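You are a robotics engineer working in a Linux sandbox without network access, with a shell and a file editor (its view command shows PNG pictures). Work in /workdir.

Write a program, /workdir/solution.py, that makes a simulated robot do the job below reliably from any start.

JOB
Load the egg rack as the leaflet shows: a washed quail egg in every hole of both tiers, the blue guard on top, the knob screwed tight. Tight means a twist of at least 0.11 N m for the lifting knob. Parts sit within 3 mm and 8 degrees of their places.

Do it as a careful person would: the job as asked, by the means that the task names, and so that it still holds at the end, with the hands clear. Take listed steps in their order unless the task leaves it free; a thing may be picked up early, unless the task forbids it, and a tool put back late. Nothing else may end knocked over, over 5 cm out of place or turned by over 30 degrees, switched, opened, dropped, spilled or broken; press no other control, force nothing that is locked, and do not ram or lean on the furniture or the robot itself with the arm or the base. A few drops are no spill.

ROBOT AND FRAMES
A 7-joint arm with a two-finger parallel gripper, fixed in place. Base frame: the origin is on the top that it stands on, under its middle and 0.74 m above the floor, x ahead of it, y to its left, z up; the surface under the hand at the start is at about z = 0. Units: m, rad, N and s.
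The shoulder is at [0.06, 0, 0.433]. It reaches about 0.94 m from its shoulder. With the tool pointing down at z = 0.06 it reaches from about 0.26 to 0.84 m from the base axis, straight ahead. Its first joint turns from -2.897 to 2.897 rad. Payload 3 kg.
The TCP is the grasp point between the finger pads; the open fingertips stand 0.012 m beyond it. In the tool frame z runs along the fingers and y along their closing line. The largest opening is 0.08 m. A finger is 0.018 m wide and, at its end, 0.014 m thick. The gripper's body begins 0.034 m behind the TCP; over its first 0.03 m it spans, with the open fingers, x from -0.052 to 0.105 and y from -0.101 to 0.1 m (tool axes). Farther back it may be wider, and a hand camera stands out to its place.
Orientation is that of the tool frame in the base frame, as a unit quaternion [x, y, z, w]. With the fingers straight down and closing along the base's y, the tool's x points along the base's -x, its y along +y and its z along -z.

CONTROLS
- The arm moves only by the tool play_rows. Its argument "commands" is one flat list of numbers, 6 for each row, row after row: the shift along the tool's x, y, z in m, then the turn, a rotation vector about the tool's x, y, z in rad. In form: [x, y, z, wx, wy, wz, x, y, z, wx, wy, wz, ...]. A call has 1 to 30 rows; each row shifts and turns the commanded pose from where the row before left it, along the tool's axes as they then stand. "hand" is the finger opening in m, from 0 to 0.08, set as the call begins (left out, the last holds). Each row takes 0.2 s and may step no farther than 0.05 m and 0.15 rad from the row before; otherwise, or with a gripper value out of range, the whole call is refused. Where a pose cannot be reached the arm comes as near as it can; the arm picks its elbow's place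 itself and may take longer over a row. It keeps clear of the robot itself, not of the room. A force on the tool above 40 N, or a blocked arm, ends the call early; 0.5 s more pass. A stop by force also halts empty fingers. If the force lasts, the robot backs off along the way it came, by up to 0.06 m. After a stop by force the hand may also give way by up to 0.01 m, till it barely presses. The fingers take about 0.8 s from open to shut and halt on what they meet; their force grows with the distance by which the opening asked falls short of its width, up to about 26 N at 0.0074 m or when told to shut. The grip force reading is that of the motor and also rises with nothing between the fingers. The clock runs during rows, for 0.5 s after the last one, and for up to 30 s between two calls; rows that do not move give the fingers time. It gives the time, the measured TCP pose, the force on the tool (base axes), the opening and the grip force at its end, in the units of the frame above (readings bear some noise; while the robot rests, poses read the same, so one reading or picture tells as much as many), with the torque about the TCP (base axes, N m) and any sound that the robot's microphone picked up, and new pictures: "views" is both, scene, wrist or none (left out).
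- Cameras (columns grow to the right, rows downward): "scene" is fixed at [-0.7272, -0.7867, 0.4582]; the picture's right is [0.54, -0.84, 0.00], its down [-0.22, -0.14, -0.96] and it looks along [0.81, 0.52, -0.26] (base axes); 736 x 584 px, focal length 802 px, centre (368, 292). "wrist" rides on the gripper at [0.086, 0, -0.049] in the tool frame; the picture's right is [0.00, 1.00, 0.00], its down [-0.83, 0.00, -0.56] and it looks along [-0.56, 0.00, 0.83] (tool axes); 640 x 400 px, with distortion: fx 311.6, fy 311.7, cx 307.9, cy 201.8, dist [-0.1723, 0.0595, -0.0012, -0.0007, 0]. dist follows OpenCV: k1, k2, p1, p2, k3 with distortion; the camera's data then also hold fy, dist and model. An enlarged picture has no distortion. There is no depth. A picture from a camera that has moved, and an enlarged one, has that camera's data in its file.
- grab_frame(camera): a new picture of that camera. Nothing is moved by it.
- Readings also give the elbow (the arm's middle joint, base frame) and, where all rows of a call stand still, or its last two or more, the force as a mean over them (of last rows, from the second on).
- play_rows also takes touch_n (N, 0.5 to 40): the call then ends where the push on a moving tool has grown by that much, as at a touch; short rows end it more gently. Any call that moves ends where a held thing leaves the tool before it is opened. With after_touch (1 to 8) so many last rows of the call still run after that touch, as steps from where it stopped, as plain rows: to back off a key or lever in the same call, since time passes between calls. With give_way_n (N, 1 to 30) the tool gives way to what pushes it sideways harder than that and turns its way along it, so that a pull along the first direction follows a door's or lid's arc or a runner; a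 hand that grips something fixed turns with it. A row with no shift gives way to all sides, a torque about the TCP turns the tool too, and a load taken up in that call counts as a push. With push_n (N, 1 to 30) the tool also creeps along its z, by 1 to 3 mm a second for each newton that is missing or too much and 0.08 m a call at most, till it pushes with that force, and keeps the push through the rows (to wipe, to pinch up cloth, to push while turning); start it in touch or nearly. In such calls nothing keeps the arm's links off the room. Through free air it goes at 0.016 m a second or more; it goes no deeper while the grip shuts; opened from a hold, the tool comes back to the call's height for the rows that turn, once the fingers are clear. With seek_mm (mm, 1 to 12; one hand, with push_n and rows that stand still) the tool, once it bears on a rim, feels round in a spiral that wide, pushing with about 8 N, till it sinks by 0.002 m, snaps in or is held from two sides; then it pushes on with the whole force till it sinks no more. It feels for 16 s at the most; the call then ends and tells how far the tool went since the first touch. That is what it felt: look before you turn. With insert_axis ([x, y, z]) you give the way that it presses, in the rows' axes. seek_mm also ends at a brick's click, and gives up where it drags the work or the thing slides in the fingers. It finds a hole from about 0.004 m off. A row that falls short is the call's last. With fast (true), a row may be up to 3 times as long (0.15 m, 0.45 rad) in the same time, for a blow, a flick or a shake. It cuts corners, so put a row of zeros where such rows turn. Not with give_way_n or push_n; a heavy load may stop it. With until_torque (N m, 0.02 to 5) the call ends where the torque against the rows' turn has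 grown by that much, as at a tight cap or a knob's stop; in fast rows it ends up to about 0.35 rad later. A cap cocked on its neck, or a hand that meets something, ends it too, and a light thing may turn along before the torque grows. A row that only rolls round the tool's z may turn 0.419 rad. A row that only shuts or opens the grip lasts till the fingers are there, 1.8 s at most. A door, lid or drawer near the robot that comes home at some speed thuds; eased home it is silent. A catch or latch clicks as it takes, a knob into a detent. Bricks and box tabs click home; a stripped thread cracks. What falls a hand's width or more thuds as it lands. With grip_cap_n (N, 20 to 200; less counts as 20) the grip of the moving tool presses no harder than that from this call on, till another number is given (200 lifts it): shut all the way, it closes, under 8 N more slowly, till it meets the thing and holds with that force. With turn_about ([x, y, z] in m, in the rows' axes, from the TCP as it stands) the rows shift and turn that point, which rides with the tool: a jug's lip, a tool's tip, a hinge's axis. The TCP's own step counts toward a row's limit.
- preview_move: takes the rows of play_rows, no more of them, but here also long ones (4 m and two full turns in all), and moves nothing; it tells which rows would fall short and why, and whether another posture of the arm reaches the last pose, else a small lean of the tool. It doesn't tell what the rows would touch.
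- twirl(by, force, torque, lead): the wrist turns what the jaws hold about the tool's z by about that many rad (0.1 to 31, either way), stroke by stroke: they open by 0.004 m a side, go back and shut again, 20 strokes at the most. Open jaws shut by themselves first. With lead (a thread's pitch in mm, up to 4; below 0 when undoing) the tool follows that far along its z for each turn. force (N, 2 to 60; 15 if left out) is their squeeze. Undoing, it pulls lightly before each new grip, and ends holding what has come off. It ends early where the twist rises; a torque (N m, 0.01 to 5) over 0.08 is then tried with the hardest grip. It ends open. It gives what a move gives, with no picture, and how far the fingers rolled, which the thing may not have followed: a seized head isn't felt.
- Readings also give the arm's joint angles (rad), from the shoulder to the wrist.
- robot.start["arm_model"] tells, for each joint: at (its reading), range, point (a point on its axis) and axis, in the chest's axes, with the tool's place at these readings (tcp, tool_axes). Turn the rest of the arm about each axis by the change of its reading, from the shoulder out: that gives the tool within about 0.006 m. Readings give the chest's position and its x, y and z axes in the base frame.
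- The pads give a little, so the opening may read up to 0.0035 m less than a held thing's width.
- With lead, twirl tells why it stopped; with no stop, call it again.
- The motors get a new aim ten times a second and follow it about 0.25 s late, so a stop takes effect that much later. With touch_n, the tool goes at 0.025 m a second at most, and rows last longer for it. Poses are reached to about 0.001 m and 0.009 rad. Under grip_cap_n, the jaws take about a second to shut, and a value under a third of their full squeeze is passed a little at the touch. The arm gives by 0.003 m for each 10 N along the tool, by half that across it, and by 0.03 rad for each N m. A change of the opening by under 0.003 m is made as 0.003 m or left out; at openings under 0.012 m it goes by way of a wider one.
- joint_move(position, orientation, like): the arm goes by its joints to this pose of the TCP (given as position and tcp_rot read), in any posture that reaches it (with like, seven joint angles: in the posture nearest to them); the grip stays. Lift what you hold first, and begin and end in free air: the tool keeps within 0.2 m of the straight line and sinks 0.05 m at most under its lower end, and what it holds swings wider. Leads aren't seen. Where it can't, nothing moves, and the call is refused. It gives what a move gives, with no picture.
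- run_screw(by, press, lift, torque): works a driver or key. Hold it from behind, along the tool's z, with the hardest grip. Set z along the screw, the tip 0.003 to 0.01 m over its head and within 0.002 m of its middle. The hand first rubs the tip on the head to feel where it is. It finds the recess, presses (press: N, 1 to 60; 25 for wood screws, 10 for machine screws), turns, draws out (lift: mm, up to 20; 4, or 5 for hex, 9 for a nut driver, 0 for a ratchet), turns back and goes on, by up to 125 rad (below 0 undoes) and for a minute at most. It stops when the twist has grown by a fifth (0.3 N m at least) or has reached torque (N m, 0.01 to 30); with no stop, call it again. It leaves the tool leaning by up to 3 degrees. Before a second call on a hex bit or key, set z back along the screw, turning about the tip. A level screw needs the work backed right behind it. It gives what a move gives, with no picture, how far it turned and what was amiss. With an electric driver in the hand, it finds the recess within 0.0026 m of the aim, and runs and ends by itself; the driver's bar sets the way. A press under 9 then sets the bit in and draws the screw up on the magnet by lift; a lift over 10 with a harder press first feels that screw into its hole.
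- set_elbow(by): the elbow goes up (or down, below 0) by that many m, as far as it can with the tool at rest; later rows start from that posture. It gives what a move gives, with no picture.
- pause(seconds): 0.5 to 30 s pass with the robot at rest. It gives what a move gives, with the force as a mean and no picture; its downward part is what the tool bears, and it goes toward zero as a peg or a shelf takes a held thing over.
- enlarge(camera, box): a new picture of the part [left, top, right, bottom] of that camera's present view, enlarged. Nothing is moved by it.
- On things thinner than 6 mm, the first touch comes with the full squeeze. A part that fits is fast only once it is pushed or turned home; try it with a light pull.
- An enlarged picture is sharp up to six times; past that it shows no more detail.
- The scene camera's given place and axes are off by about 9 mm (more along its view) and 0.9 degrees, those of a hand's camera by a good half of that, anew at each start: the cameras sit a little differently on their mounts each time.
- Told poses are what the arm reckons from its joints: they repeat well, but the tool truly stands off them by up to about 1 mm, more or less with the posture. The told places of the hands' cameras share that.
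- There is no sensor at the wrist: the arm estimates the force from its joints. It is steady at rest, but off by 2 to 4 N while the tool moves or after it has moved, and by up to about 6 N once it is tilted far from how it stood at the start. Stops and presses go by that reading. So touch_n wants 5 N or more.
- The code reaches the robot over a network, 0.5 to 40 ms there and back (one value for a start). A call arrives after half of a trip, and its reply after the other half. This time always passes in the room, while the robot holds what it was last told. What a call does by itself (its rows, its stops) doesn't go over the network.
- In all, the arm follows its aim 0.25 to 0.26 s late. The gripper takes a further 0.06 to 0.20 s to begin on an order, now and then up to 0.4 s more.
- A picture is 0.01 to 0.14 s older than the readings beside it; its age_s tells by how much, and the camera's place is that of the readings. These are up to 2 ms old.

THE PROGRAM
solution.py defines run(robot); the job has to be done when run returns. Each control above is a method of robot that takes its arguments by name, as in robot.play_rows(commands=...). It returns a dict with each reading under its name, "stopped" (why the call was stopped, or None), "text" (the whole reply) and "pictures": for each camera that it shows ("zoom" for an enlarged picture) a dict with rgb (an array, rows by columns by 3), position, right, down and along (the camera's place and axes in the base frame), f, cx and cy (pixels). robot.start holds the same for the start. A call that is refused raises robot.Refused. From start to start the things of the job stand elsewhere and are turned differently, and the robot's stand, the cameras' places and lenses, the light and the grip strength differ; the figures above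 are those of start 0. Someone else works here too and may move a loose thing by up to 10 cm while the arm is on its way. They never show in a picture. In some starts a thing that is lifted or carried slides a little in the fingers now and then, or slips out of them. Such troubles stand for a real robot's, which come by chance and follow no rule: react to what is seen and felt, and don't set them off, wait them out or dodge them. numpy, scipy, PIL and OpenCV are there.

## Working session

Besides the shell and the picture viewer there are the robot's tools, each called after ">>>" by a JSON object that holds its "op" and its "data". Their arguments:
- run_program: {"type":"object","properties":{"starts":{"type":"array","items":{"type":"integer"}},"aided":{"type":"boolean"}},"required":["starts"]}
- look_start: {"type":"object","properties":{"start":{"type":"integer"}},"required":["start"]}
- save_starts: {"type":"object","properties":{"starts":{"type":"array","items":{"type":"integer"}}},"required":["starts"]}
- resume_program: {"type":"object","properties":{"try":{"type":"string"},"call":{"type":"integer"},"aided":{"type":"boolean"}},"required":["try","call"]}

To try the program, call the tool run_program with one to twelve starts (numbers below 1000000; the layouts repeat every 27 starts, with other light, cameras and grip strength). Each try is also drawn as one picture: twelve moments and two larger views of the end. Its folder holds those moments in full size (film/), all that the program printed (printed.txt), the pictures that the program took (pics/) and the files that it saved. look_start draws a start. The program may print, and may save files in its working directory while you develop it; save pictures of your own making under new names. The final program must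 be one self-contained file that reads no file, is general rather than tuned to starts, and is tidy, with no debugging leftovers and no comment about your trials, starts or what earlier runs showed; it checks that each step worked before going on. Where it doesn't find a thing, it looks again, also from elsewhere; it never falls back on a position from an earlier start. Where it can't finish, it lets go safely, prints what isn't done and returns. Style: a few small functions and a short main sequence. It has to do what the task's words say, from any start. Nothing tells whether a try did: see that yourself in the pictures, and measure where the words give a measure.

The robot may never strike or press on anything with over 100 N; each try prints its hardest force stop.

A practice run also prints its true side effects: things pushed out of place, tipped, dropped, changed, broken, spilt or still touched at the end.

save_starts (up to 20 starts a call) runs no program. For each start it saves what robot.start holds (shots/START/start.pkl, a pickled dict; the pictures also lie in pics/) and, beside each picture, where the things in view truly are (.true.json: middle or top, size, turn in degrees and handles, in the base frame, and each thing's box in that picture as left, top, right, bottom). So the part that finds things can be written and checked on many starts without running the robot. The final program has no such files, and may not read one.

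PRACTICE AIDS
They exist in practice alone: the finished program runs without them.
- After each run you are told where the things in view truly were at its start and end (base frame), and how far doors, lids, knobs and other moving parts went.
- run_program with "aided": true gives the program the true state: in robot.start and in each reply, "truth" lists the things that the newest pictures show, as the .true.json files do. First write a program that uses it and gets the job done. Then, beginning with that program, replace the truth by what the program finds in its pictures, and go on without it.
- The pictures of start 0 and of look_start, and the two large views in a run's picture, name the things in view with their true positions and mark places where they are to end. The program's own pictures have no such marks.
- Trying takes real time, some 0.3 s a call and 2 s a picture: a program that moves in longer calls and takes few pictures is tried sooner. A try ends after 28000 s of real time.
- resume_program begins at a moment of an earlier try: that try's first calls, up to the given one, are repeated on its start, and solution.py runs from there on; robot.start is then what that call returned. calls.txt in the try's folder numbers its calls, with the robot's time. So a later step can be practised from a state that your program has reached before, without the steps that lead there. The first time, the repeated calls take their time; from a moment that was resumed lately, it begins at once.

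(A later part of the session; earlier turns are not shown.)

>>> {"op": "run_program", "data": {"starts": [309,310,311,312,313,314,315,316,317,318,319,320], "aided": true}}

```text
start 309: the program ran to its end; ended at 1034 s after 775 calls; force stops 0; side effects: none; picture: runs/071_start309/film.png
truly, at the start (base frame, m): egg rack foot middle [0.275, 0.331, 0.067], turned -91.0 degrees; egg tier middle [0.238, 0.121, 0.027], turned -85.0 degrees; washed quail egg middle [0.214, 0.628, 0.03], turned -90.0 degrees; washed quail egg middle [0.214, 0.576, 0.03], turned 0.0 degrees; washed quail egg middle [0.214, 0.524, 0.03], turned 90.0 degrees; washed quail egg middle [0.214, 0.472, 0.03], turned 180.0 degrees; washed quail egg middle [0.266, 0.628, 0.03], turned -90.0 degrees; washed quail egg middle [0.266, 0.576, 0.03], turned 0.0 degrees; egg tier middle [0.252, -0.038, 0.027], turned -85.0 degrees; washed quail egg middle [0.266, 0.524, 0.03], turned 90.0 degrees; washed quail egg middle [0.266, 0.472, 0.03], turned 180.0 degrees; washed quail egg middle [0.318, 0.628, 0.03], turned -90.0 degrees; washed quail egg middle [0.318, 0.576, 0.03], turned 0.0 degrees; washed quail egg middle [0.318, 0.524, 0.03], turned 90.0 degrees; washed quail egg middle [0.318, 0.472, 0.03], turned 180.0 degrees; orange spacer middle [0.35, -0.072, 0.018], turned 101.0 degrees
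truly, at the end (base frame, m): egg rack foot middle [0.274, 0.33, 0.067], turned -91.0 degrees; egg tier middle [0.274, 0.331, 0.089], turned -90.0 degrees; washed quail egg middle [0.276, 0.376, 0.036], turned -48.0 degrees; washed quail egg middle [0.314, 0.306, 0.036], turned -77.0 degrees; washed quail egg middle [0.274, 0.285, 0.035], turned 97.0 degrees; washed quail egg middle [0.315, 0.352, 0.035], turned -36.0 degrees; washed quail egg middle [0.236, 0.354, 0.035], turned 54.0 degrees; egg tier middle [0.275, 0.33, 0.041], turned -31.0 degrees; washed quail egg middle [0.234, 0.308, 0.085], turned -119.0 degrees; washed quail egg middle [0.274, 0.285, 0.085], turned 95.0 degrees; washed quail egg middle [0.314, 0.353, 0.084], turned -58.0 degrees; washed quail egg middle [0.275, 0.377, 0.084], turned 36.0 degrees; washed quail egg middle [0.235, 0.354, 0.085], turned -171.0 degrees; washed quail egg middle [0.314, 0.307, 0.084], turned 174.0 degrees; blue egg guard middle [0.274, 0.331, 0.114], turned -31.0 degrees; lifting knob middle [0.274, 0.33, 0.137], turned 37.0 degrees
The rack is loaded and its knob is tight.
eggs seen 12 tilts [1, 1, 1, 2, 1, 4, 5, 1, 2, 1, 2, 4] radius mm [44.9, 47.0]
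others {('egg tier', 0.089, 0), ('lifting knob', 0.137, 0), ('egg tier', 0.041, 0), ('blue egg gua', 0.114, 0)}

start 310: the program ran to its end; ended at 1106 s after 830 calls; force stops 0; side effects: none; picture: runs/071_start310/film.png
truly, at the start (base frame, m): egg rack foot middle [0.518, 0.083, 0.067], turned -146.0 degrees; egg tier middle [0.319, 0.008, 0.027], turned -132.0 degrees; washed quail egg middle [0.666, 0.363, 0.03], turned -135.0 degrees; washed quail egg middle [0.629, 0.326, 0.03], turned -45.0 degrees; washed quail egg middle [0.593, 0.29, 0.03], turned 45.0 degrees; washed quail egg middle [0.556, 0.253, 0.03], turned 135.0 degrees; washed quail egg middle [0.703, 0.326, 0.03], turned -135.0 degrees; washed quail egg middle [0.666, 0.29, 0.03], turned -45.0 degrees; egg tier middle [0.212, -0.111, 0.027], turned -132.0 degrees; washed quail egg middle [0.629, 0.253, 0.03], turned 45.0 degrees; washed quail egg middle [0.593, 0.216, 0.03], turned 135.0 degrees; washed quail egg middle [0.74, 0.29, 0.03], turned -135.0 degrees; washed quail egg middle [0.703, 0.253, 0.03], turned -45.0 degrees; washed quail egg middle [0.666, 0.216, 0.03], turned 45.0 degrees; washed quail egg middle [0.629, 0.18, 0.03], turned 135.0 degrees; orange spacer middle [0.359, -0.204, 0.018], turned -20.0 degrees
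truly, at the end (base frame, m): egg rack foot middle [0.518, 0.083, 0.067], turned -146.0 degrees; egg tier middle [0.518, 0.083, 0.041], turned -85.0 degrees; washed quail egg middle [0.481, 0.057, 0.036], turned -52.0 degrees; washed quail egg middle [0.522, 0.038, 0.036], turned 116.0 degrees; washed quail egg middle [0.521, 0.037, 0.084], turned -10.0 degrees; washed quail egg middle [0.48, 0.058, 0.084], turned 132.0 degrees; egg tier middle [0.518, 0.083, 0.089], turned -86.0 degrees; washed quail egg middle [0.56, 0.064, 0.035], turned 45.0 degrees; washed quail egg middle [0.516, 0.129, 0.085], turned -13.0 degrees; washed quail egg middle [0.559, 0.063, 0.084], turned 132.0 degrees; washed quail egg middle [0.477, 0.104, 0.085], turned -153.0 degrees; washed quail egg middle [0.557, 0.109, 0.085], turned 114.0 degrees; blue egg guard middle [0.518, 0.083, 0.114], turned -86.0 degrees; lifting knob middle [0.518, 0.083, 0.137], turned -51.0 degrees; egg rack leaflet middle [0.677, -0.217, 0.133], turned -128.0 degrees; tier board middle [0.314, -0.095, 0.016], turned -132.0 degrees
The rack is loaded and its knob is tight.
eggs seen 12 tilts [1, 4, 1, 0, 0, 4, 0, 1, 1, 3, 1, 3] radius mm [45.2, 46.9]
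others {('egg tier', 0.089, 0), ('blue egg gua', 0.114, 0), ('lifting knob', 0.137, 0), ('egg tier', 0.041, 0)}

start 311: the program ran to its end; ended at 1294 s after 988 calls; force stops 0; side effects: none; picture: runs/071_start311/film.png
truly, at the start (base frame, m): egg rack foot middle [0.37, 0.111, 0.067], turned -7.0 degrees; egg tier middle [0.225, -0.078, 0.027], turned -92.0 degrees; washed quail egg middle [0.214, 0.428, 0.03], turned -90.0 degrees; washed quail egg middle [0.214, 0.376, 0.03], turned 0.0 degrees; washed quail egg middle [0.214, 0.324, 0.03], turned 90.0 degrees; washed quail egg middle [0.214, 0.272, 0.03], turned 180.0 degrees; washed quail egg middle [0.266, 0.428, 0.03], turned -90.0 degrees; washed quail egg middle [0.266, 0.376, 0.03], turned 0.0 degrees; egg tier middle [0.221, -0.238, 0.027], turned -92.0 degrees; washed quail egg middle [0.266, 0.324, 0.03], turned 90.0 degrees; washed quail egg middle [0.266, 0.272, 0.03], turned 180.0 degrees; washed quail egg middle [0.318, 0.428, 0.03], turned -90.0 degrees; washed quail egg middle [0.318, 0.376, 0.03], turned 0.0 degrees; washed quail egg middle [0.318, 0.324, 0.03], turned 90.0 degrees; washed quail egg middle [0.318, 0.272, 0.03], turned 180.0 degrees; orange spacer middle [0.336, -0.192, 0.018], turned -43.0 degrees
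truly, at the end (base frame, m): egg rack foot middle [0.368, 0.125, 0.067], turned -5.0 degrees; egg tier middle [0.368, 0.125, 0.089], turned -122.0 degrees; washed quail egg middle [0.342, 0.087, 0.036], turned 111.0 degrees; washed quail egg middle [0.388, 0.084, 0.035], turned -83.0 degrees; washed quail egg middle [0.414, 0.122, 0.035], turned 7.0 degrees; washed quail egg middle [0.343, 0.087, 0.085], turned 15.0 degrees; washed quail egg middle [0.322, 0.128, 0.035], turned 0.0 degrees; washed quail egg middle [0.347, 0.166, 0.036], turned 21.0 degrees; egg tier middle [0.367, 0.125, 0.041], turned 56.0 degrees; washed quail egg middle [0.393, 0.164, 0.036], turned 54.0 degrees; washed quail egg middle [0.322, 0.127, 0.085], turned -92.0 degrees; washed quail egg middle [0.346, 0.166, 0.084], turned -33.0 degrees; washed quail egg middle [0.389, 0.084, 0.085], turned -16.0 degrees; washed quail egg middle [0.392, 0.164, 0.084], turned 93.0 degrees; washed quail egg middle [0.414, 0.123, 0.084], turned -178.0 degrees; blue egg guard middle [0.368, 0.125, 0.114], turned -6.0 degrees
The rack is loaded and its knob is tight.
eggs seen 12 tilts [1, 0, 3, 1, 4, 0, 2, 1, 1, 1, 5, 4] radius mm [45.5, 46.5]
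others {('egg tier', 0.041, 0), ('blue egg gua', 0.114, 0), ('egg tier', 0.089, 0), ('lifting knob', 0.137, 0)}

start 312: the program ran to its end; ended at 1175 s after 872 calls; force stops 0; side effects: none; picture: runs/071_start312/film.png
truly, at the start (base frame, m): egg rack foot middle [0.316, -0.14, 0.067], turned -122.0 degrees; egg tier middle [0.13, -0.205, 0.027], turned -135.0 degrees; washed quail egg middle [0.454, 0.151, 0.03], turned -135.0 degrees; washed quail egg middle [0.417, 0.114, 0.03], turned -45.0 degrees; washed quail egg middle [0.381, 0.078, 0.03], turned 45.0 degrees; washed quail egg middle [0.344, 0.041, 0.03], turned 135.0 degrees; washed quail egg middle [0.491, 0.114, 0.03], turned -135.0 degrees; washed quail egg middle [0.454, 0.078, 0.03], turned -45.0 degrees; egg tier middle [0.018, -0.319, 0.027], turned -135.0 degrees; washed quail egg middle [0.417, 0.041, 0.03], turned 45.0 degrees; washed quail egg middle [0.38, 0.004, 0.03], turned 135.0 degrees; washed quail egg middle [0.527, 0.078, 0.03], turned -135.0 degrees; washed quail egg middle [0.491, 0.041, 0.03], turned -45.0 degrees; washed quail egg middle [0.454, 0.004, 0.03], turned 45.0 degrees; washed quail egg middle [0.417, -0.033, 0.03], turned 135.0 degrees; orange spacer middle [0.099, -0.486, 0.018], turned -26.0 degrees
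truly, at the end (base frame, m): egg rack foot middle [0.344, -0.163, 0.067], turned -123.0 degrees; egg tier middle [0.344, -0.163, 0.089], turned -64.0 degrees; washed quail egg middle [0.362, -0.205, 0.036], turned -173.0 degrees; washed quail egg middle [0.316, -0.2, 0.036], turned -133.0 degrees; washed quail egg middle [0.298, -0.16, 0.084], turned -113.0 degrees; washed quail egg middle [0.318, -0.201, 0.084], turned 62.0 degrees; washed quail egg middle [0.325, -0.121, 0.035], turned -71.0 degrees; washed quail egg middle [0.298, -0.158, 0.035], turned -162.0 degrees; egg tier middle [0.343, -0.163, 0.041], turned -66.0 degrees; washed quail egg middle [0.389, -0.168, 0.036], turned -4.0 degrees; washed quail egg middle [0.371, -0.126, 0.036], turned 140.0 degrees; washed quail egg middle [0.363, -0.204, 0.085], turned -152.0 degrees; washed quail egg middle [0.324, -0.121, 0.085], turned 98.0 degrees; washed quail egg middle [0.369, -0.125, 0.085], turned 86.0 degrees; washed quail egg middle [0.389, -0.166, 0.085], turned -171.0 degrees; blue egg guard middle [0.344, -0.163, 0.114], turned -64.0 degrees
The rack is loaded and its knob is tight.
eggs seen 12 tilts [3, 3, 4, 2, 0, 0, 2, 2, 5, 3, 3, 2] radius mm [45.1, 46.5]
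others {('egg tier', 0.089, 0), ('blue egg gua', 0.114, 0), ('egg tier', 0.041, 0), ('lifting knob', 0.137, 0)}

start 313: the program ran to its end; ended at 1238 s after 921 calls; force stops 0; side effects: none; picture: runs/071_start313/film.png
truly, at the start (base frame, m): egg rack foot middle [0.299, -0.135, 0.067], turned -64.0 degrees; egg tier middle [0.11, -0.22, 0.027], turned -130.0 degrees; washed quail egg middle [0.466, 0.162, 0.03], turned -136.0 degrees; washed quail egg middle [0.429, 0.126, 0.03], turned -46.0 degrees; washed quail egg middle [0.392, 0.089, 0.03], turned 44.0 degrees; washed quail egg middle [0.354, 0.053, 0.03], turned 134.0 degrees; washed quail egg middle [0.502, 0.125, 0.03], turned -136.0 degrees; washed quail egg middle [0.465, 0.088, 0.03], turned -46.0 degrees; egg tier middle [0.006, -0.342, 0.027], turned -130.0 degrees; washed quail egg middle [0.428, 0.052, 0.03], turned 44.0 degrees; washed quail egg middle [0.391, 0.016, 0.03], turned 134.0 degrees; washed quail egg middle [0.539, 0.087, 0.03], turned -136.0 degrees; washed quail egg middle [0.501, 0.051, 0.03], turned -46.0 degrees; washed quail egg middle [0.464, 0.015, 0.03], turned 44.0 degrees; washed quail egg middle [0.427, -0.021, 0.03], turned 134.0 degrees; orange spacer middle [0.099, -0.398, 0.018], turned -3.0 degrees
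truly, at the end (base frame, m): egg rack foot middle [0.334, -0.154, 0.067], turned -70.0 degrees; egg tier middle [0.333, -0.154, 0.041], turned -131.0 degrees; washed quail egg middle [0.303, -0.189, 0.035], turned 128.0 degrees; washed quail egg middle [0.348, -0.198, 0.035], turned -91.0 degrees; washed quail egg middle [0.288, -0.151, 0.084], turned -87.0 degrees; washed quail egg middle [0.288, -0.145, 0.036], turned 80.0 degrees; washed quail egg middle [0.318, -0.111, 0.035], turned 0.0 degrees; egg tier middle [0.334, -0.154, 0.089], turned -124.0 degrees; washed quail egg middle [0.363, -0.119, 0.035], turned 39.0 degrees; washed quail egg middle [0.308, -0.192, 0.085], turned 83.0 degrees; washed quail egg middle [0.354, -0.196, 0.085], turned -77.0 degrees; washed quail egg middle [0.36, -0.116, 0.085], turned -18.0 degrees; washed quail egg middle [0.379, -0.157, 0.084], turned 137.0 degrees; washed quail egg middle [0.314, -0.113, 0.084], turned -44.0 degrees; blue egg guard middle [0.334, -0.155, 0.114], turned -130.0 degrees; lifting knob middle [0.334, -0.154, 0.137], turned -2.0 degrees
The rack is loaded and its knob is tight.
eggs seen 12 tilts [1, 2, 1, 1, 2, 1, 1, 2, 4, 2, 1, 3] radius mm [45.1, 46.9]
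others {('egg tier', 0.089, 0), ('lifting knob', 0.137, 0), ('blue egg gua', 0.114, 0), ('egg tier', 0.041, 0)}

start 314: the program ran to its end; ended at 1074 s after 763 calls; force stops 0; side effects: none; picture: runs/071_start314/film.png
truly, at the start (base frame, m): egg rack foot middle [0.371, 0.075, 0.067], turned -72.0 degrees; egg tier middle [0.244, -0.125, 0.027], turned -92.0 degrees; washed quail egg middle [0.214, 0.378, 0.03], turned -90.0 degrees; washed quail egg middle [0.214, 0.326, 0.03], turned 0.0 degrees; washed quail egg middle [0.214, 0.274, 0.03], turned 90.0 degrees; washed quail egg middle [0.214, 0.222, 0.03], turned 180.0 degrees; washed quail egg middle [0.266, 0.378, 0.03], turned -90.0 degrees; washed quail egg middle [0.266, 0.326, 0.03], turned 0.0 degrees; egg tier middle [0.239, -0.285, 0.027], turned -92.0 degrees; washed quail egg middle [0.266, 0.274, 0.03], turned 90.0 degrees; washed quail egg middle [0.266, 0.222, 0.03], turned 180.0 degrees; washed quail egg middle [0.318, 0.378, 0.03], turned -90.0 degrees; washed quail egg middle [0.318, 0.326, 0.03], turned 0.0 degrees; washed quail egg middle [0.318, 0.274, 0.03], turned 90.0 degrees; washed quail egg middle [0.318, 0.222, 0.03], turned 180.0 degrees; orange spacer middle [0.38, -0.251, 0.018], turned -92.0 degrees
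truly, at the end (base frame, m): egg rack foot middle [0.371, 0.075, 0.067], turned -69.0 degrees; egg tier middle [0.371, 0.076, 0.089], turned -10.0 degrees; washed quail egg middle [0.325, 0.083, 0.035], turned -4.0 degrees; washed quail egg middle [0.342, 0.04, 0.036], turned -126.0 degrees; washed quail egg middle [0.342, 0.04, 0.084], turned -68.0 degrees; washed quail egg middle [0.416, 0.068, 0.085], turned 175.0 degrees; washed quail egg middle [0.355, 0.118, 0.036], turned -84.0 degrees; washed quail egg middle [0.387, 0.032, 0.036], turned -52.0 degrees; egg tier middle [0.371, 0.075, 0.041], turned -129.0 degrees; washed quail egg middle [0.4, 0.111, 0.035], turned 47.0 degrees; washed quail egg middle [0.325, 0.083, 0.084], turned -104.0 degrees; washed quail egg middle [0.416, 0.068, 0.036], turned -67.0 degrees; washed quail egg middle [0.355, 0.119, 0.085], turned 39.0 degrees; washed quail egg middle [0.387, 0.033, 0.084], turned 71.0 degrees; washed quail egg middle [0.4, 0.111, 0.084], turned -158.0 degrees; blue egg guard middle [0.371, 0.075, 0.114], turned -69.0 degrees
The rack is loaded and its knob is tight.
eggs seen 12 tilts [0, 3, 2, 4, 0, 2, 1, 3, 1, 2, 0, 3] radius mm [44.9, 46.8]
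others {('lifting knob', 0.137, 0), ('blue egg gua', 0.114, 0), ('egg tier', 0.041, 0), ('egg tier', 0.089, 0)}

start 315: the program ran to its end; ended at 3039 s after 2263 calls; force stops 0; side effects: none; picture: runs/071_start315/film.png
truly, at the start (base frame, m): egg rack foot middle [0.391, 0.221, 0.067], turned -108.0 degrees; egg tier middle [0.255, 0.033, 0.027], turned -94.0 degrees; washed quail egg middle [0.212, 0.534, 0.03], turned -90.0 degrees; washed quail egg middle [0.213, 0.482, 0.03], turned 0.0 degrees; washed quail egg middle [0.213, 0.43, 0.03], turned 90.0 degrees; washed quail egg middle [0.214, 0.378, 0.03], turned -180.0 degrees; washed quail egg middle [0.264, 0.535, 0.03], turned -90.0 degrees; washed quail egg middle [0.265, 0.483, 0.03], turned 0.0 degrees; egg tier middle [0.243, -0.126, 0.027], turned -94.0 degrees; washed quail egg middle [0.265, 0.431, 0.03], turned 90.0 degrees; washed quail egg middle [0.266, 0.379, 0.03], turned -180.0 degrees; washed quail egg middle [0.316, 0.535, 0.03], turned -90.0 degrees; washed quail egg middle [0.317, 0.483, 0.03], turned 0.0 degrees; washed quail egg middle [0.317, 0.431, 0.03], turned 90.0 degrees; washed quail egg middle [0.318, 0.379, 0.03], turned -180.0 degrees; orange spacer middle [0.342, -0.104, 0.018], turned -87.0 degrees
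truly, at the end (base frame, m): egg rack foot middle [0.391, 0.221, 0.067], turned -108.0 degrees; egg tier middle [0.391, 0.221, 0.089], turned -57.0 degrees; washed quail egg middle [0.345, 0.218, 0.085], turned 23.0 degrees; washed quail egg middle [0.405, 0.265, 0.035], turned -131.0 degrees; washed quail egg middle [0.346, 0.212, 0.035], turned -174.0 degrees; washed quail egg middle [0.377, 0.178, 0.035], turned 93.0 degrees; washed quail egg middle [0.36, 0.256, 0.036], turned -47.0 degrees; washed quail egg middle [0.436, 0.231, 0.035], turned 3.0 degrees; egg tier middle [0.391, 0.221, 0.041], turned 12.0 degrees; washed quail egg middle [0.366, 0.26, 0.085], turned -103.0 degrees; washed quail egg middle [0.416, 0.183, 0.084], turned 119.0 degrees; washed quail egg middle [0.37, 0.18, 0.084], turned -19.0 degrees; washed quail egg middle [0.422, 0.187, 0.036], turned -48.0 degrees; washed quail egg middle [0.437, 0.224, 0.084], turned 121.0 degrees; washed quail egg middle [0.412, 0.262, 0.084], turned 157.0 degrees; blue egg guard middle [0.391, 0.221, 0.114], turned -50.0 degrees
The rack is loaded and its knob is tight.
eggs seen 12 tilts [1, 1, 1, 2, 3, 1, 2, 4, 0, 1, 7, 20] radius mm [45.2, 46.8]
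others {('egg tier', 0.041, 0), ('egg tier', 0.089, 0), ('lifting knob', 0.137, 0), ('blue egg gua', 0.114, 0)}

start 316: the program ran to its end; ended at 1317 s after 993 calls; force stops 0; side effects: none; picture: runs/071_start316/film.png
truly, at the start (base frame, m): egg rack foot middle [0.332, 0.316, 0.067], turned -79.0 degrees; egg tier middle [0.254, 0.141, 0.027], turned -91.0 degrees; washed quail egg middle [0.214, 0.628, 0.03], turned -90.0 degrees; washed quail egg middle [0.214, 0.576, 0.03], turned 0.0 degrees; washed quail egg middle [0.214, 0.524, 0.03], turned 90.0 degrees; washed quail egg middle [0.214, 0.472, 0.03], turned 180.0 degrees; washed quail egg middle [0.266, 0.628, 0.03], turned -90.0 degrees; washed quail egg middle [0.266, 0.576, 0.03], turned 0.0 degrees; egg tier middle [0.251, -0.019, 0.027], turned -91.0 degrees; washed quail egg middle [0.266, 0.524, 0.03], turned 90.0 degrees; washed quail egg middle [0.266, 0.472, 0.03], turned 180.0 degrees; washed quail egg middle [0.318, 0.628, 0.03], turned -90.0 degrees; washed quail egg middle [0.318, 0.576, 0.03], turned 0.0 degrees; washed quail egg middle [0.318, 0.524, 0.03], turned 90.0 degrees; washed quail egg middle [0.318, 0.472, 0.03], turned 180.0 degrees; orange spacer middle [0.354, -0.002, 0.018], turned 103.0 degrees
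truly, at the end (base frame, m): egg rack foot middle [0.331, 0.316, 0.067], turned -81.0 degrees; egg tier middle [0.331, 0.316, 0.089], turned -23.0 degrees; washed quail egg middle [0.367, 0.345, 0.036], turned -100.0 degrees; washed quail egg middle [0.324, 0.362, 0.035], turned 2.0 degrees; washed quail egg middle [0.294, 0.288, 0.035], turned -138.0 degrees; washed quail egg middle [0.337, 0.271, 0.036], turned -9.0 degrees; washed quail egg middle [0.337, 0.27, 0.084], turned -27.0 degrees; washed quail egg middle [0.294, 0.288, 0.084], turned -170.0 degrees; egg tier middle [0.33, 0.316, 0.041], turned -82.0 degrees; washed quail egg middle [0.288, 0.333, 0.035], turned -131.0 degrees; washed quail egg middle [0.373, 0.3, 0.036], turned 64.0 degrees; washed quail egg middle [0.325, 0.362, 0.084], turned 14.0 degrees; washed quail egg middle [0.373, 0.298, 0.084], turned -161.0 degrees; washed quail egg middle [0.288, 0.334, 0.084], turned 148.0 degrees; washed quail egg middle [0.367, 0.344, 0.084], turned 55.0 degrees; blue egg guard middle [0.331, 0.316, 0.114], turned -83.0 degrees
The rack is loaded and its knob is tight.
eggs seen 12 tilts [3, 4, 3, 1, 2, 1, 1, 1, 2, 1, 1, 1] radius mm [44.9, 46.6]
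others {('egg tier', 0.041, 0), ('blue egg gua', 0.114, 0), ('lifting knob', 0.137, 0), ('egg tier', 0.089, 0)}

start 317: the program ran to its end; ended at 1379 s after 1026 calls; force stops 0; side effects: none; picture: runs/071_start317/film.png
truly, at the start (base frame, m): egg rack foot middle [0.312, 0.128, 0.067], turned -99.0 degrees; egg tier middle [0.226, -0.08, 0.027], turned -85.0 degrees; washed quail egg middle [0.214, 0.428, 0.03], turned -90.0 degrees; washed quail egg middle [0.214, 0.376, 0.03], turned 0.0 degrees; washed quail egg middle [0.214, 0.324, 0.03], turned 90.0 degrees; washed quail egg middle [0.214, 0.272, 0.03], turned 180.0 degrees; washed quail egg middle [0.266, 0.428, 0.03], turned -90.0 degrees; washed quail egg middle [0.266, 0.376, 0.03], turned 0.0 degrees; egg tier middle [0.241, -0.239, 0.027], turned -85.0 degrees; washed quail egg middle [0.266, 0.324, 0.03], turned 90.0 degrees; washed quail egg middle [0.266, 0.272, 0.03], turned 180.0 degrees; washed quail egg middle [0.318, 0.428, 0.03], turned -90.0 degrees; washed quail egg middle [0.318, 0.376, 0.03], turned 0.0 degrees; washed quail egg middle [0.318, 0.324, 0.03], turned 90.0 degrees; washed quail egg middle [0.318, 0.272, 0.03], turned 180.0 degrees; orange spacer middle [0.393, -0.169, 0.018], turned -86.0 degrees
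truly, at the end (base frame, m): egg rack foot middle [0.343, 0.145, 0.067], turned -100.0 degrees; egg tier middle [0.343, 0.145, 0.089], turned -38.0 degrees; washed quail egg middle [0.334, 0.1, 0.036], turned 140.0 degrees; washed quail egg middle [0.378, 0.115, 0.035], turned -60.0 degrees; washed quail egg middle [0.387, 0.16, 0.035], turned 30.0 degrees; washed quail egg middle [0.349, 0.19, 0.084], turned 129.0 degrees; washed quail egg middle [0.3, 0.13, 0.035], turned 116.0 degrees; washed quail egg middle [0.308, 0.175, 0.035], turned -60.0 degrees; egg tier middle [0.343, 0.145, 0.041], turned -101.0 degrees; washed quail egg middle [0.352, 0.19, 0.036], turned 83.0 degrees; washed quail egg middle [0.379, 0.117, 0.085], turned -147.0 degrees; washed quail egg middle [0.307, 0.173, 0.084], turned -139.0 degrees; washed quail egg middle [0.337, 0.099, 0.084], turned -90.0 degrees; washed quail egg middle [0.3, 0.128, 0.084], turned -86.0 degrees; washed quail egg middle [0.386, 0.162, 0.084], turned 3.0 degrees; blue egg guard middle [0.343, 0.145, 0.114], turned -100.0 degrees
The rack is loaded and its knob is tight.
eggs seen 12 tilts [4, 0, 1, 1, 1, 2, 1, 3, 1, 1, 1, 1] radius mm [45.4, 46.5]
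others {('egg tier', 0.089, 0), ('lifting knob', 0.137, 0), ('blue egg gua', 0.114, 0), ('egg tier', 0.041, 0)}

start 318: the program ran to its end; ended at 1305 s after 992 calls; force stops 0; side effects: none; picture: runs/071_start318/film.png
truly, at the start (base frame, m): egg rack foot middle [0.327, 0.331, 0.067], turned 162.0 degrees; egg tier middle [0.256, 0.127, 0.027], turned -90.0 degrees; washed quail egg middle [0.214, 0.642, 0.03], turned -91.0 degrees; washed quail egg middle [0.213, 0.59, 0.03], turned -1.0 degrees; washed quail egg middle [0.212, 0.538, 0.03], turned 89.0 degrees; washed quail egg middle [0.211, 0.486, 0.03], turned 179.0 degrees; washed quail egg middle [0.266, 0.641, 0.03], turned -91.0 degrees; washed quail egg middle [0.265, 0.589, 0.03], turned -1.0 degrees; egg tier middle [0.256, -0.033, 0.027], turned -90.0 degrees; washed quail egg middle [0.264, 0.537, 0.03], turned 89.0 degrees; washed quail egg middle [0.263, 0.485, 0.03], turned 179.0 degrees; washed quail egg middle [0.318, 0.64, 0.03], turned -91.0 degrees; washed quail egg middle [0.317, 0.588, 0.03], turned -1.0 degrees; washed quail egg middle [0.316, 0.536, 0.03], turned 89.0 degrees; washed quail egg middle [0.315, 0.484, 0.03], turned 179.0 degrees; orange spacer middle [0.413, -0.012, 0.018], turned 109.0 degrees
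truly, at the end (base frame, m): egg rack foot middle [0.326, 0.331, 0.067], turned 161.0 degrees; egg tier middle [0.326, 0.332, 0.041], turned -81.0 degrees; washed quail egg middle [0.291, 0.303, 0.085], turned 90.0 degrees; washed quail egg middle [0.362, 0.36, 0.036], turned -76.0 degrees; washed quail egg middle [0.334, 0.286, 0.084], turned 10.0 degrees; washed quail egg middle [0.319, 0.377, 0.035], turned 3.0 degrees; egg tier middle [0.327, 0.332, 0.089], turned -21.0 degrees; washed quail egg middle [0.283, 0.347, 0.036], turned -115.0 degrees; washed quail egg middle [0.319, 0.377, 0.085], turned -1.0 degrees; washed quail egg middle [0.37, 0.315, 0.084], turned -160.0 degrees; washed quail egg middle [0.284, 0.348, 0.084], turned -163.0 degrees; washed quail egg middle [0.362, 0.361, 0.085], turned 70.0 degrees; blue egg guard middle [0.327, 0.332, 0.114], turned -80.0 degrees; lifting knob middle [0.326, 0.331, 0.137], turned 172.0 degrees; green egg board middle [0.269, 0.562, 0.016], turned -91.0 degrees
The rack is loaded and its knob is tight.
eggs seen 12 tilts [4, 1, 1, 3, 1, 1, 2, 4, 3, 1, 1, 4] radius mm [44.8, 46.9]
others {('lifting knob', 0.137, 0), ('blue egg gua', 0.114, 0), ('egg tier', 0.041, 0), ('egg tier', 0.089, 0)}

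start 319: the program ran to its end; ended at 1066 s after 793 calls; force stops 0; side effects: none; picture: runs/071_start319/film.png
truly, at the start (base frame, m): egg rack foot middle [0.351, 0.077, 0.067], turned -65.0 degrees; egg tier middle [0.256, -0.115, 0.027], turned -90.0 degrees; washed quail egg middle [0.214, 0.378, 0.03], turned -90.0 degrees; washed quail egg middle [0.214, 0.326, 0.03], turned 0.0 degrees; washed quail egg middle [0.214, 0.274, 0.03], turned 90.0 degrees; washed quail egg middle [0.214, 0.222, 0.03], turned 180.0 degrees; washed quail egg middle [0.266, 0.378, 0.03], turned -90.0 degrees; washed quail egg middle [0.266, 0.326, 0.03], turned 0.0 degrees; egg tier middle [0.256, -0.275, 0.027], turned -90.0 degrees; washed quail egg middle [0.266, 0.274, 0.03], turned 90.0 degrees; washed quail egg middle [0.266, 0.222, 0.03], turned 180.0 degrees; washed quail egg middle [0.318, 0.378, 0.03], turned -90.0 degrees; washed quail egg middle [0.318, 0.326, 0.03], turned 0.0 degrees; washed quail egg middle [0.318, 0.274, 0.03], turned 90.0 degrees; washed quail egg middle [0.318, 0.222, 0.03], turned 180.0 degrees; orange spacer middle [0.357, -0.339, 0.018], turned -9.0 degrees
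truly, at the end (base frame, m): egg rack foot middle [0.362, 0.111, 0.067], turned -66.0 degrees; egg tier middle [0.362, 0.111, 0.041], turned 55.0 degrees; washed quail egg middle [0.336, 0.073, 0.036], turned 102.0 degrees; washed quail egg middle [0.342, 0.152, 0.036], turned 22.0 degrees; washed quail egg middle [0.316, 0.116, 0.084], turned 130.0 degrees; washed quail egg middle [0.39, 0.147, 0.085], turned 161.0 degrees; washed quail egg middle [0.316, 0.114, 0.035], turned 1.0 degrees; washed quail egg middle [0.382, 0.069, 0.036], turned -56.0 degrees; egg tier middle [0.362, 0.11, 0.089], turned -127.0 degrees; washed quail egg middle [0.388, 0.149, 0.035], turned 48.0 degrees; washed quail egg middle [0.38, 0.068, 0.084], turned 177.0 degrees; washed quail egg middle [0.408, 0.107, 0.036], turned -110.0 degrees; washed quail egg middle [0.344, 0.153, 0.084], turned 40.0 degrees; washed quail egg middle [0.334, 0.074, 0.085], turned -24.0 degrees; washed quail egg middle [0.407, 0.105, 0.085], turned -150.0 degrees; blue egg guard middle [0.362, 0.111, 0.114], turned -66.0 degrees
The rack is loaded and its knob is tight.
eggs seen 12 tilts [4, 4, 2, 3, 2, 2, 2, 4, 4, 1, 2, 3] radius mm [45.4, 46.6]
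others {('egg tier', 0.041, 0), ('lifting knob', 0.137, 0), ('blue egg gua', 0.114, 0), ('egg tier', 0.089, 0)}

start 320: the program ran to its end; ended at 1005 s after 732 calls; force stops 0; side effects: none; picture: runs/071_start320/film.png
truly, at the start (base frame, m): egg rack foot middle [0.457, -0.075, 0.067], turned 24.0 degrees; egg tier middle [0.568, -0.251, 0.027], turned -47.0 degrees; washed quail egg middle [0.202, 0.1, 0.03], turned -45.0 degrees; washed quail egg middle [0.239, 0.064, 0.03], turned 45.0 degrees; washed quail egg middle [0.276, 0.027, 0.03], turned 135.0 degrees; washed quail egg middle [0.312, -0.01, 0.03], turned -135.0 degrees; washed quail egg middle [0.239, 0.137, 0.03], turned -45.0 degrees; washed quail egg middle [0.276, 0.101, 0.03], turned 45.0 degrees; egg tier middle [0.677, -0.369, 0.027], turned -47.0 degrees; washed quail egg middle [0.312, 0.064, 0.03], turned 135.0 degrees; washed quail egg middle [0.349, 0.027, 0.03], turned -135.0 degrees; washed quail egg middle [0.276, 0.174, 0.03], turned -45.0 degrees; washed quail egg middle [0.313, 0.137, 0.03], turned 45.0 degrees; washed quail egg middle [0.349, 0.1, 0.03], turned 135.0 degrees; washed quail egg middle [0.386, 0.064, 0.03], turned -135.0 degrees; orange spacer middle [0.764, -0.22, 0.018], turned 69.0 degrees
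truly, at the end (base frame, m): egg rack foot middle [0.457, -0.075, 0.067], turned 25.0 degrees; egg tier middle [0.457, -0.075, 0.041], turned 26.0 degrees; washed quail egg middle [0.495, -0.102, 0.085], turned -4.0 degrees; washed quail egg middle [0.499, -0.056, 0.085], turned -126.0 degrees; washed quail egg middle [0.453, -0.121, 0.085], turned 88.0 degrees; washed quail egg middle [0.454, -0.121, 0.035], turned -159.0 degrees; washed quail egg middle [0.462, -0.029, 0.084], turned -16.0 degrees; washed quail egg middle [0.416, -0.094, 0.084], turned -58.0 degrees; egg tier middle [0.457, -0.075, 0.089], turned -95.0 degrees; washed quail egg middle [0.416, -0.096, 0.036], turned 37.0 degrees; washed quail egg middle [0.46, -0.029, 0.036], turned -122.0 degrees; washed quail egg middle [0.42, -0.049, 0.085], turned -2.0 degrees; washed quail egg middle [0.496, -0.101, 0.036], turned 30.0 degrees; washed quail egg middle [0.498, -0.055, 0.035], turned 105.0 degrees; washed quail egg middle [0.419, -0.05, 0.036], turned -38.0 degrees; blue egg guard middle [0.458, -0.075, 0.114], turned -36.0 degrees
The rack is loaded and its knob is tight.
eggs seen 12 tilts [1, 2, 3, 3, 1, 2, 4, 1, 2, 0, 2, 1] radius mm [45.2, 46.9]
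others {('egg tier', 0.041, 0), ('egg tier', 0.089, 0), ('lifting knob', 0.137, 0), ('blue egg gua', 0.114, 0)}
```

```bash
cd /workdir && cp dev/final_c.py solution.py
```

```text
(no output)
```

```bash
cd /workdir && ls runs/071_start315 | head -20 && cat runs/071_start315/printed.txt | tail -30 && wc -l runs/071_start315/calls.txt && ls runs/071_start315/pics | wc -l && wc -l src/*.py
```

```text
calls.txt
film
film.png
pics
printed.txt
solution.py
The rack is loaded and its knob is tight.
eggs seen 12 tilts [1, 1, 1, 2, 3, 1, 2, 4, 0, 1, 7, 20] radius mm [45.2, 46.8]
others {('egg tier', 0.041, 0), ('egg tier', 0.089, 0), ('lifting knob', 0.137, 0), ('blue egg gua', 0.114, 0)}
2262 runs/071_start315/calls.txt
842
   88 src/a_head.py
  257 src/b_shapes.py
  306 src/c_vision.py
  266 src/d_arm.py
  309 src/e_cell.py
  500 src/f_job.py
   45 src/z_debug.py
 1771 total
```

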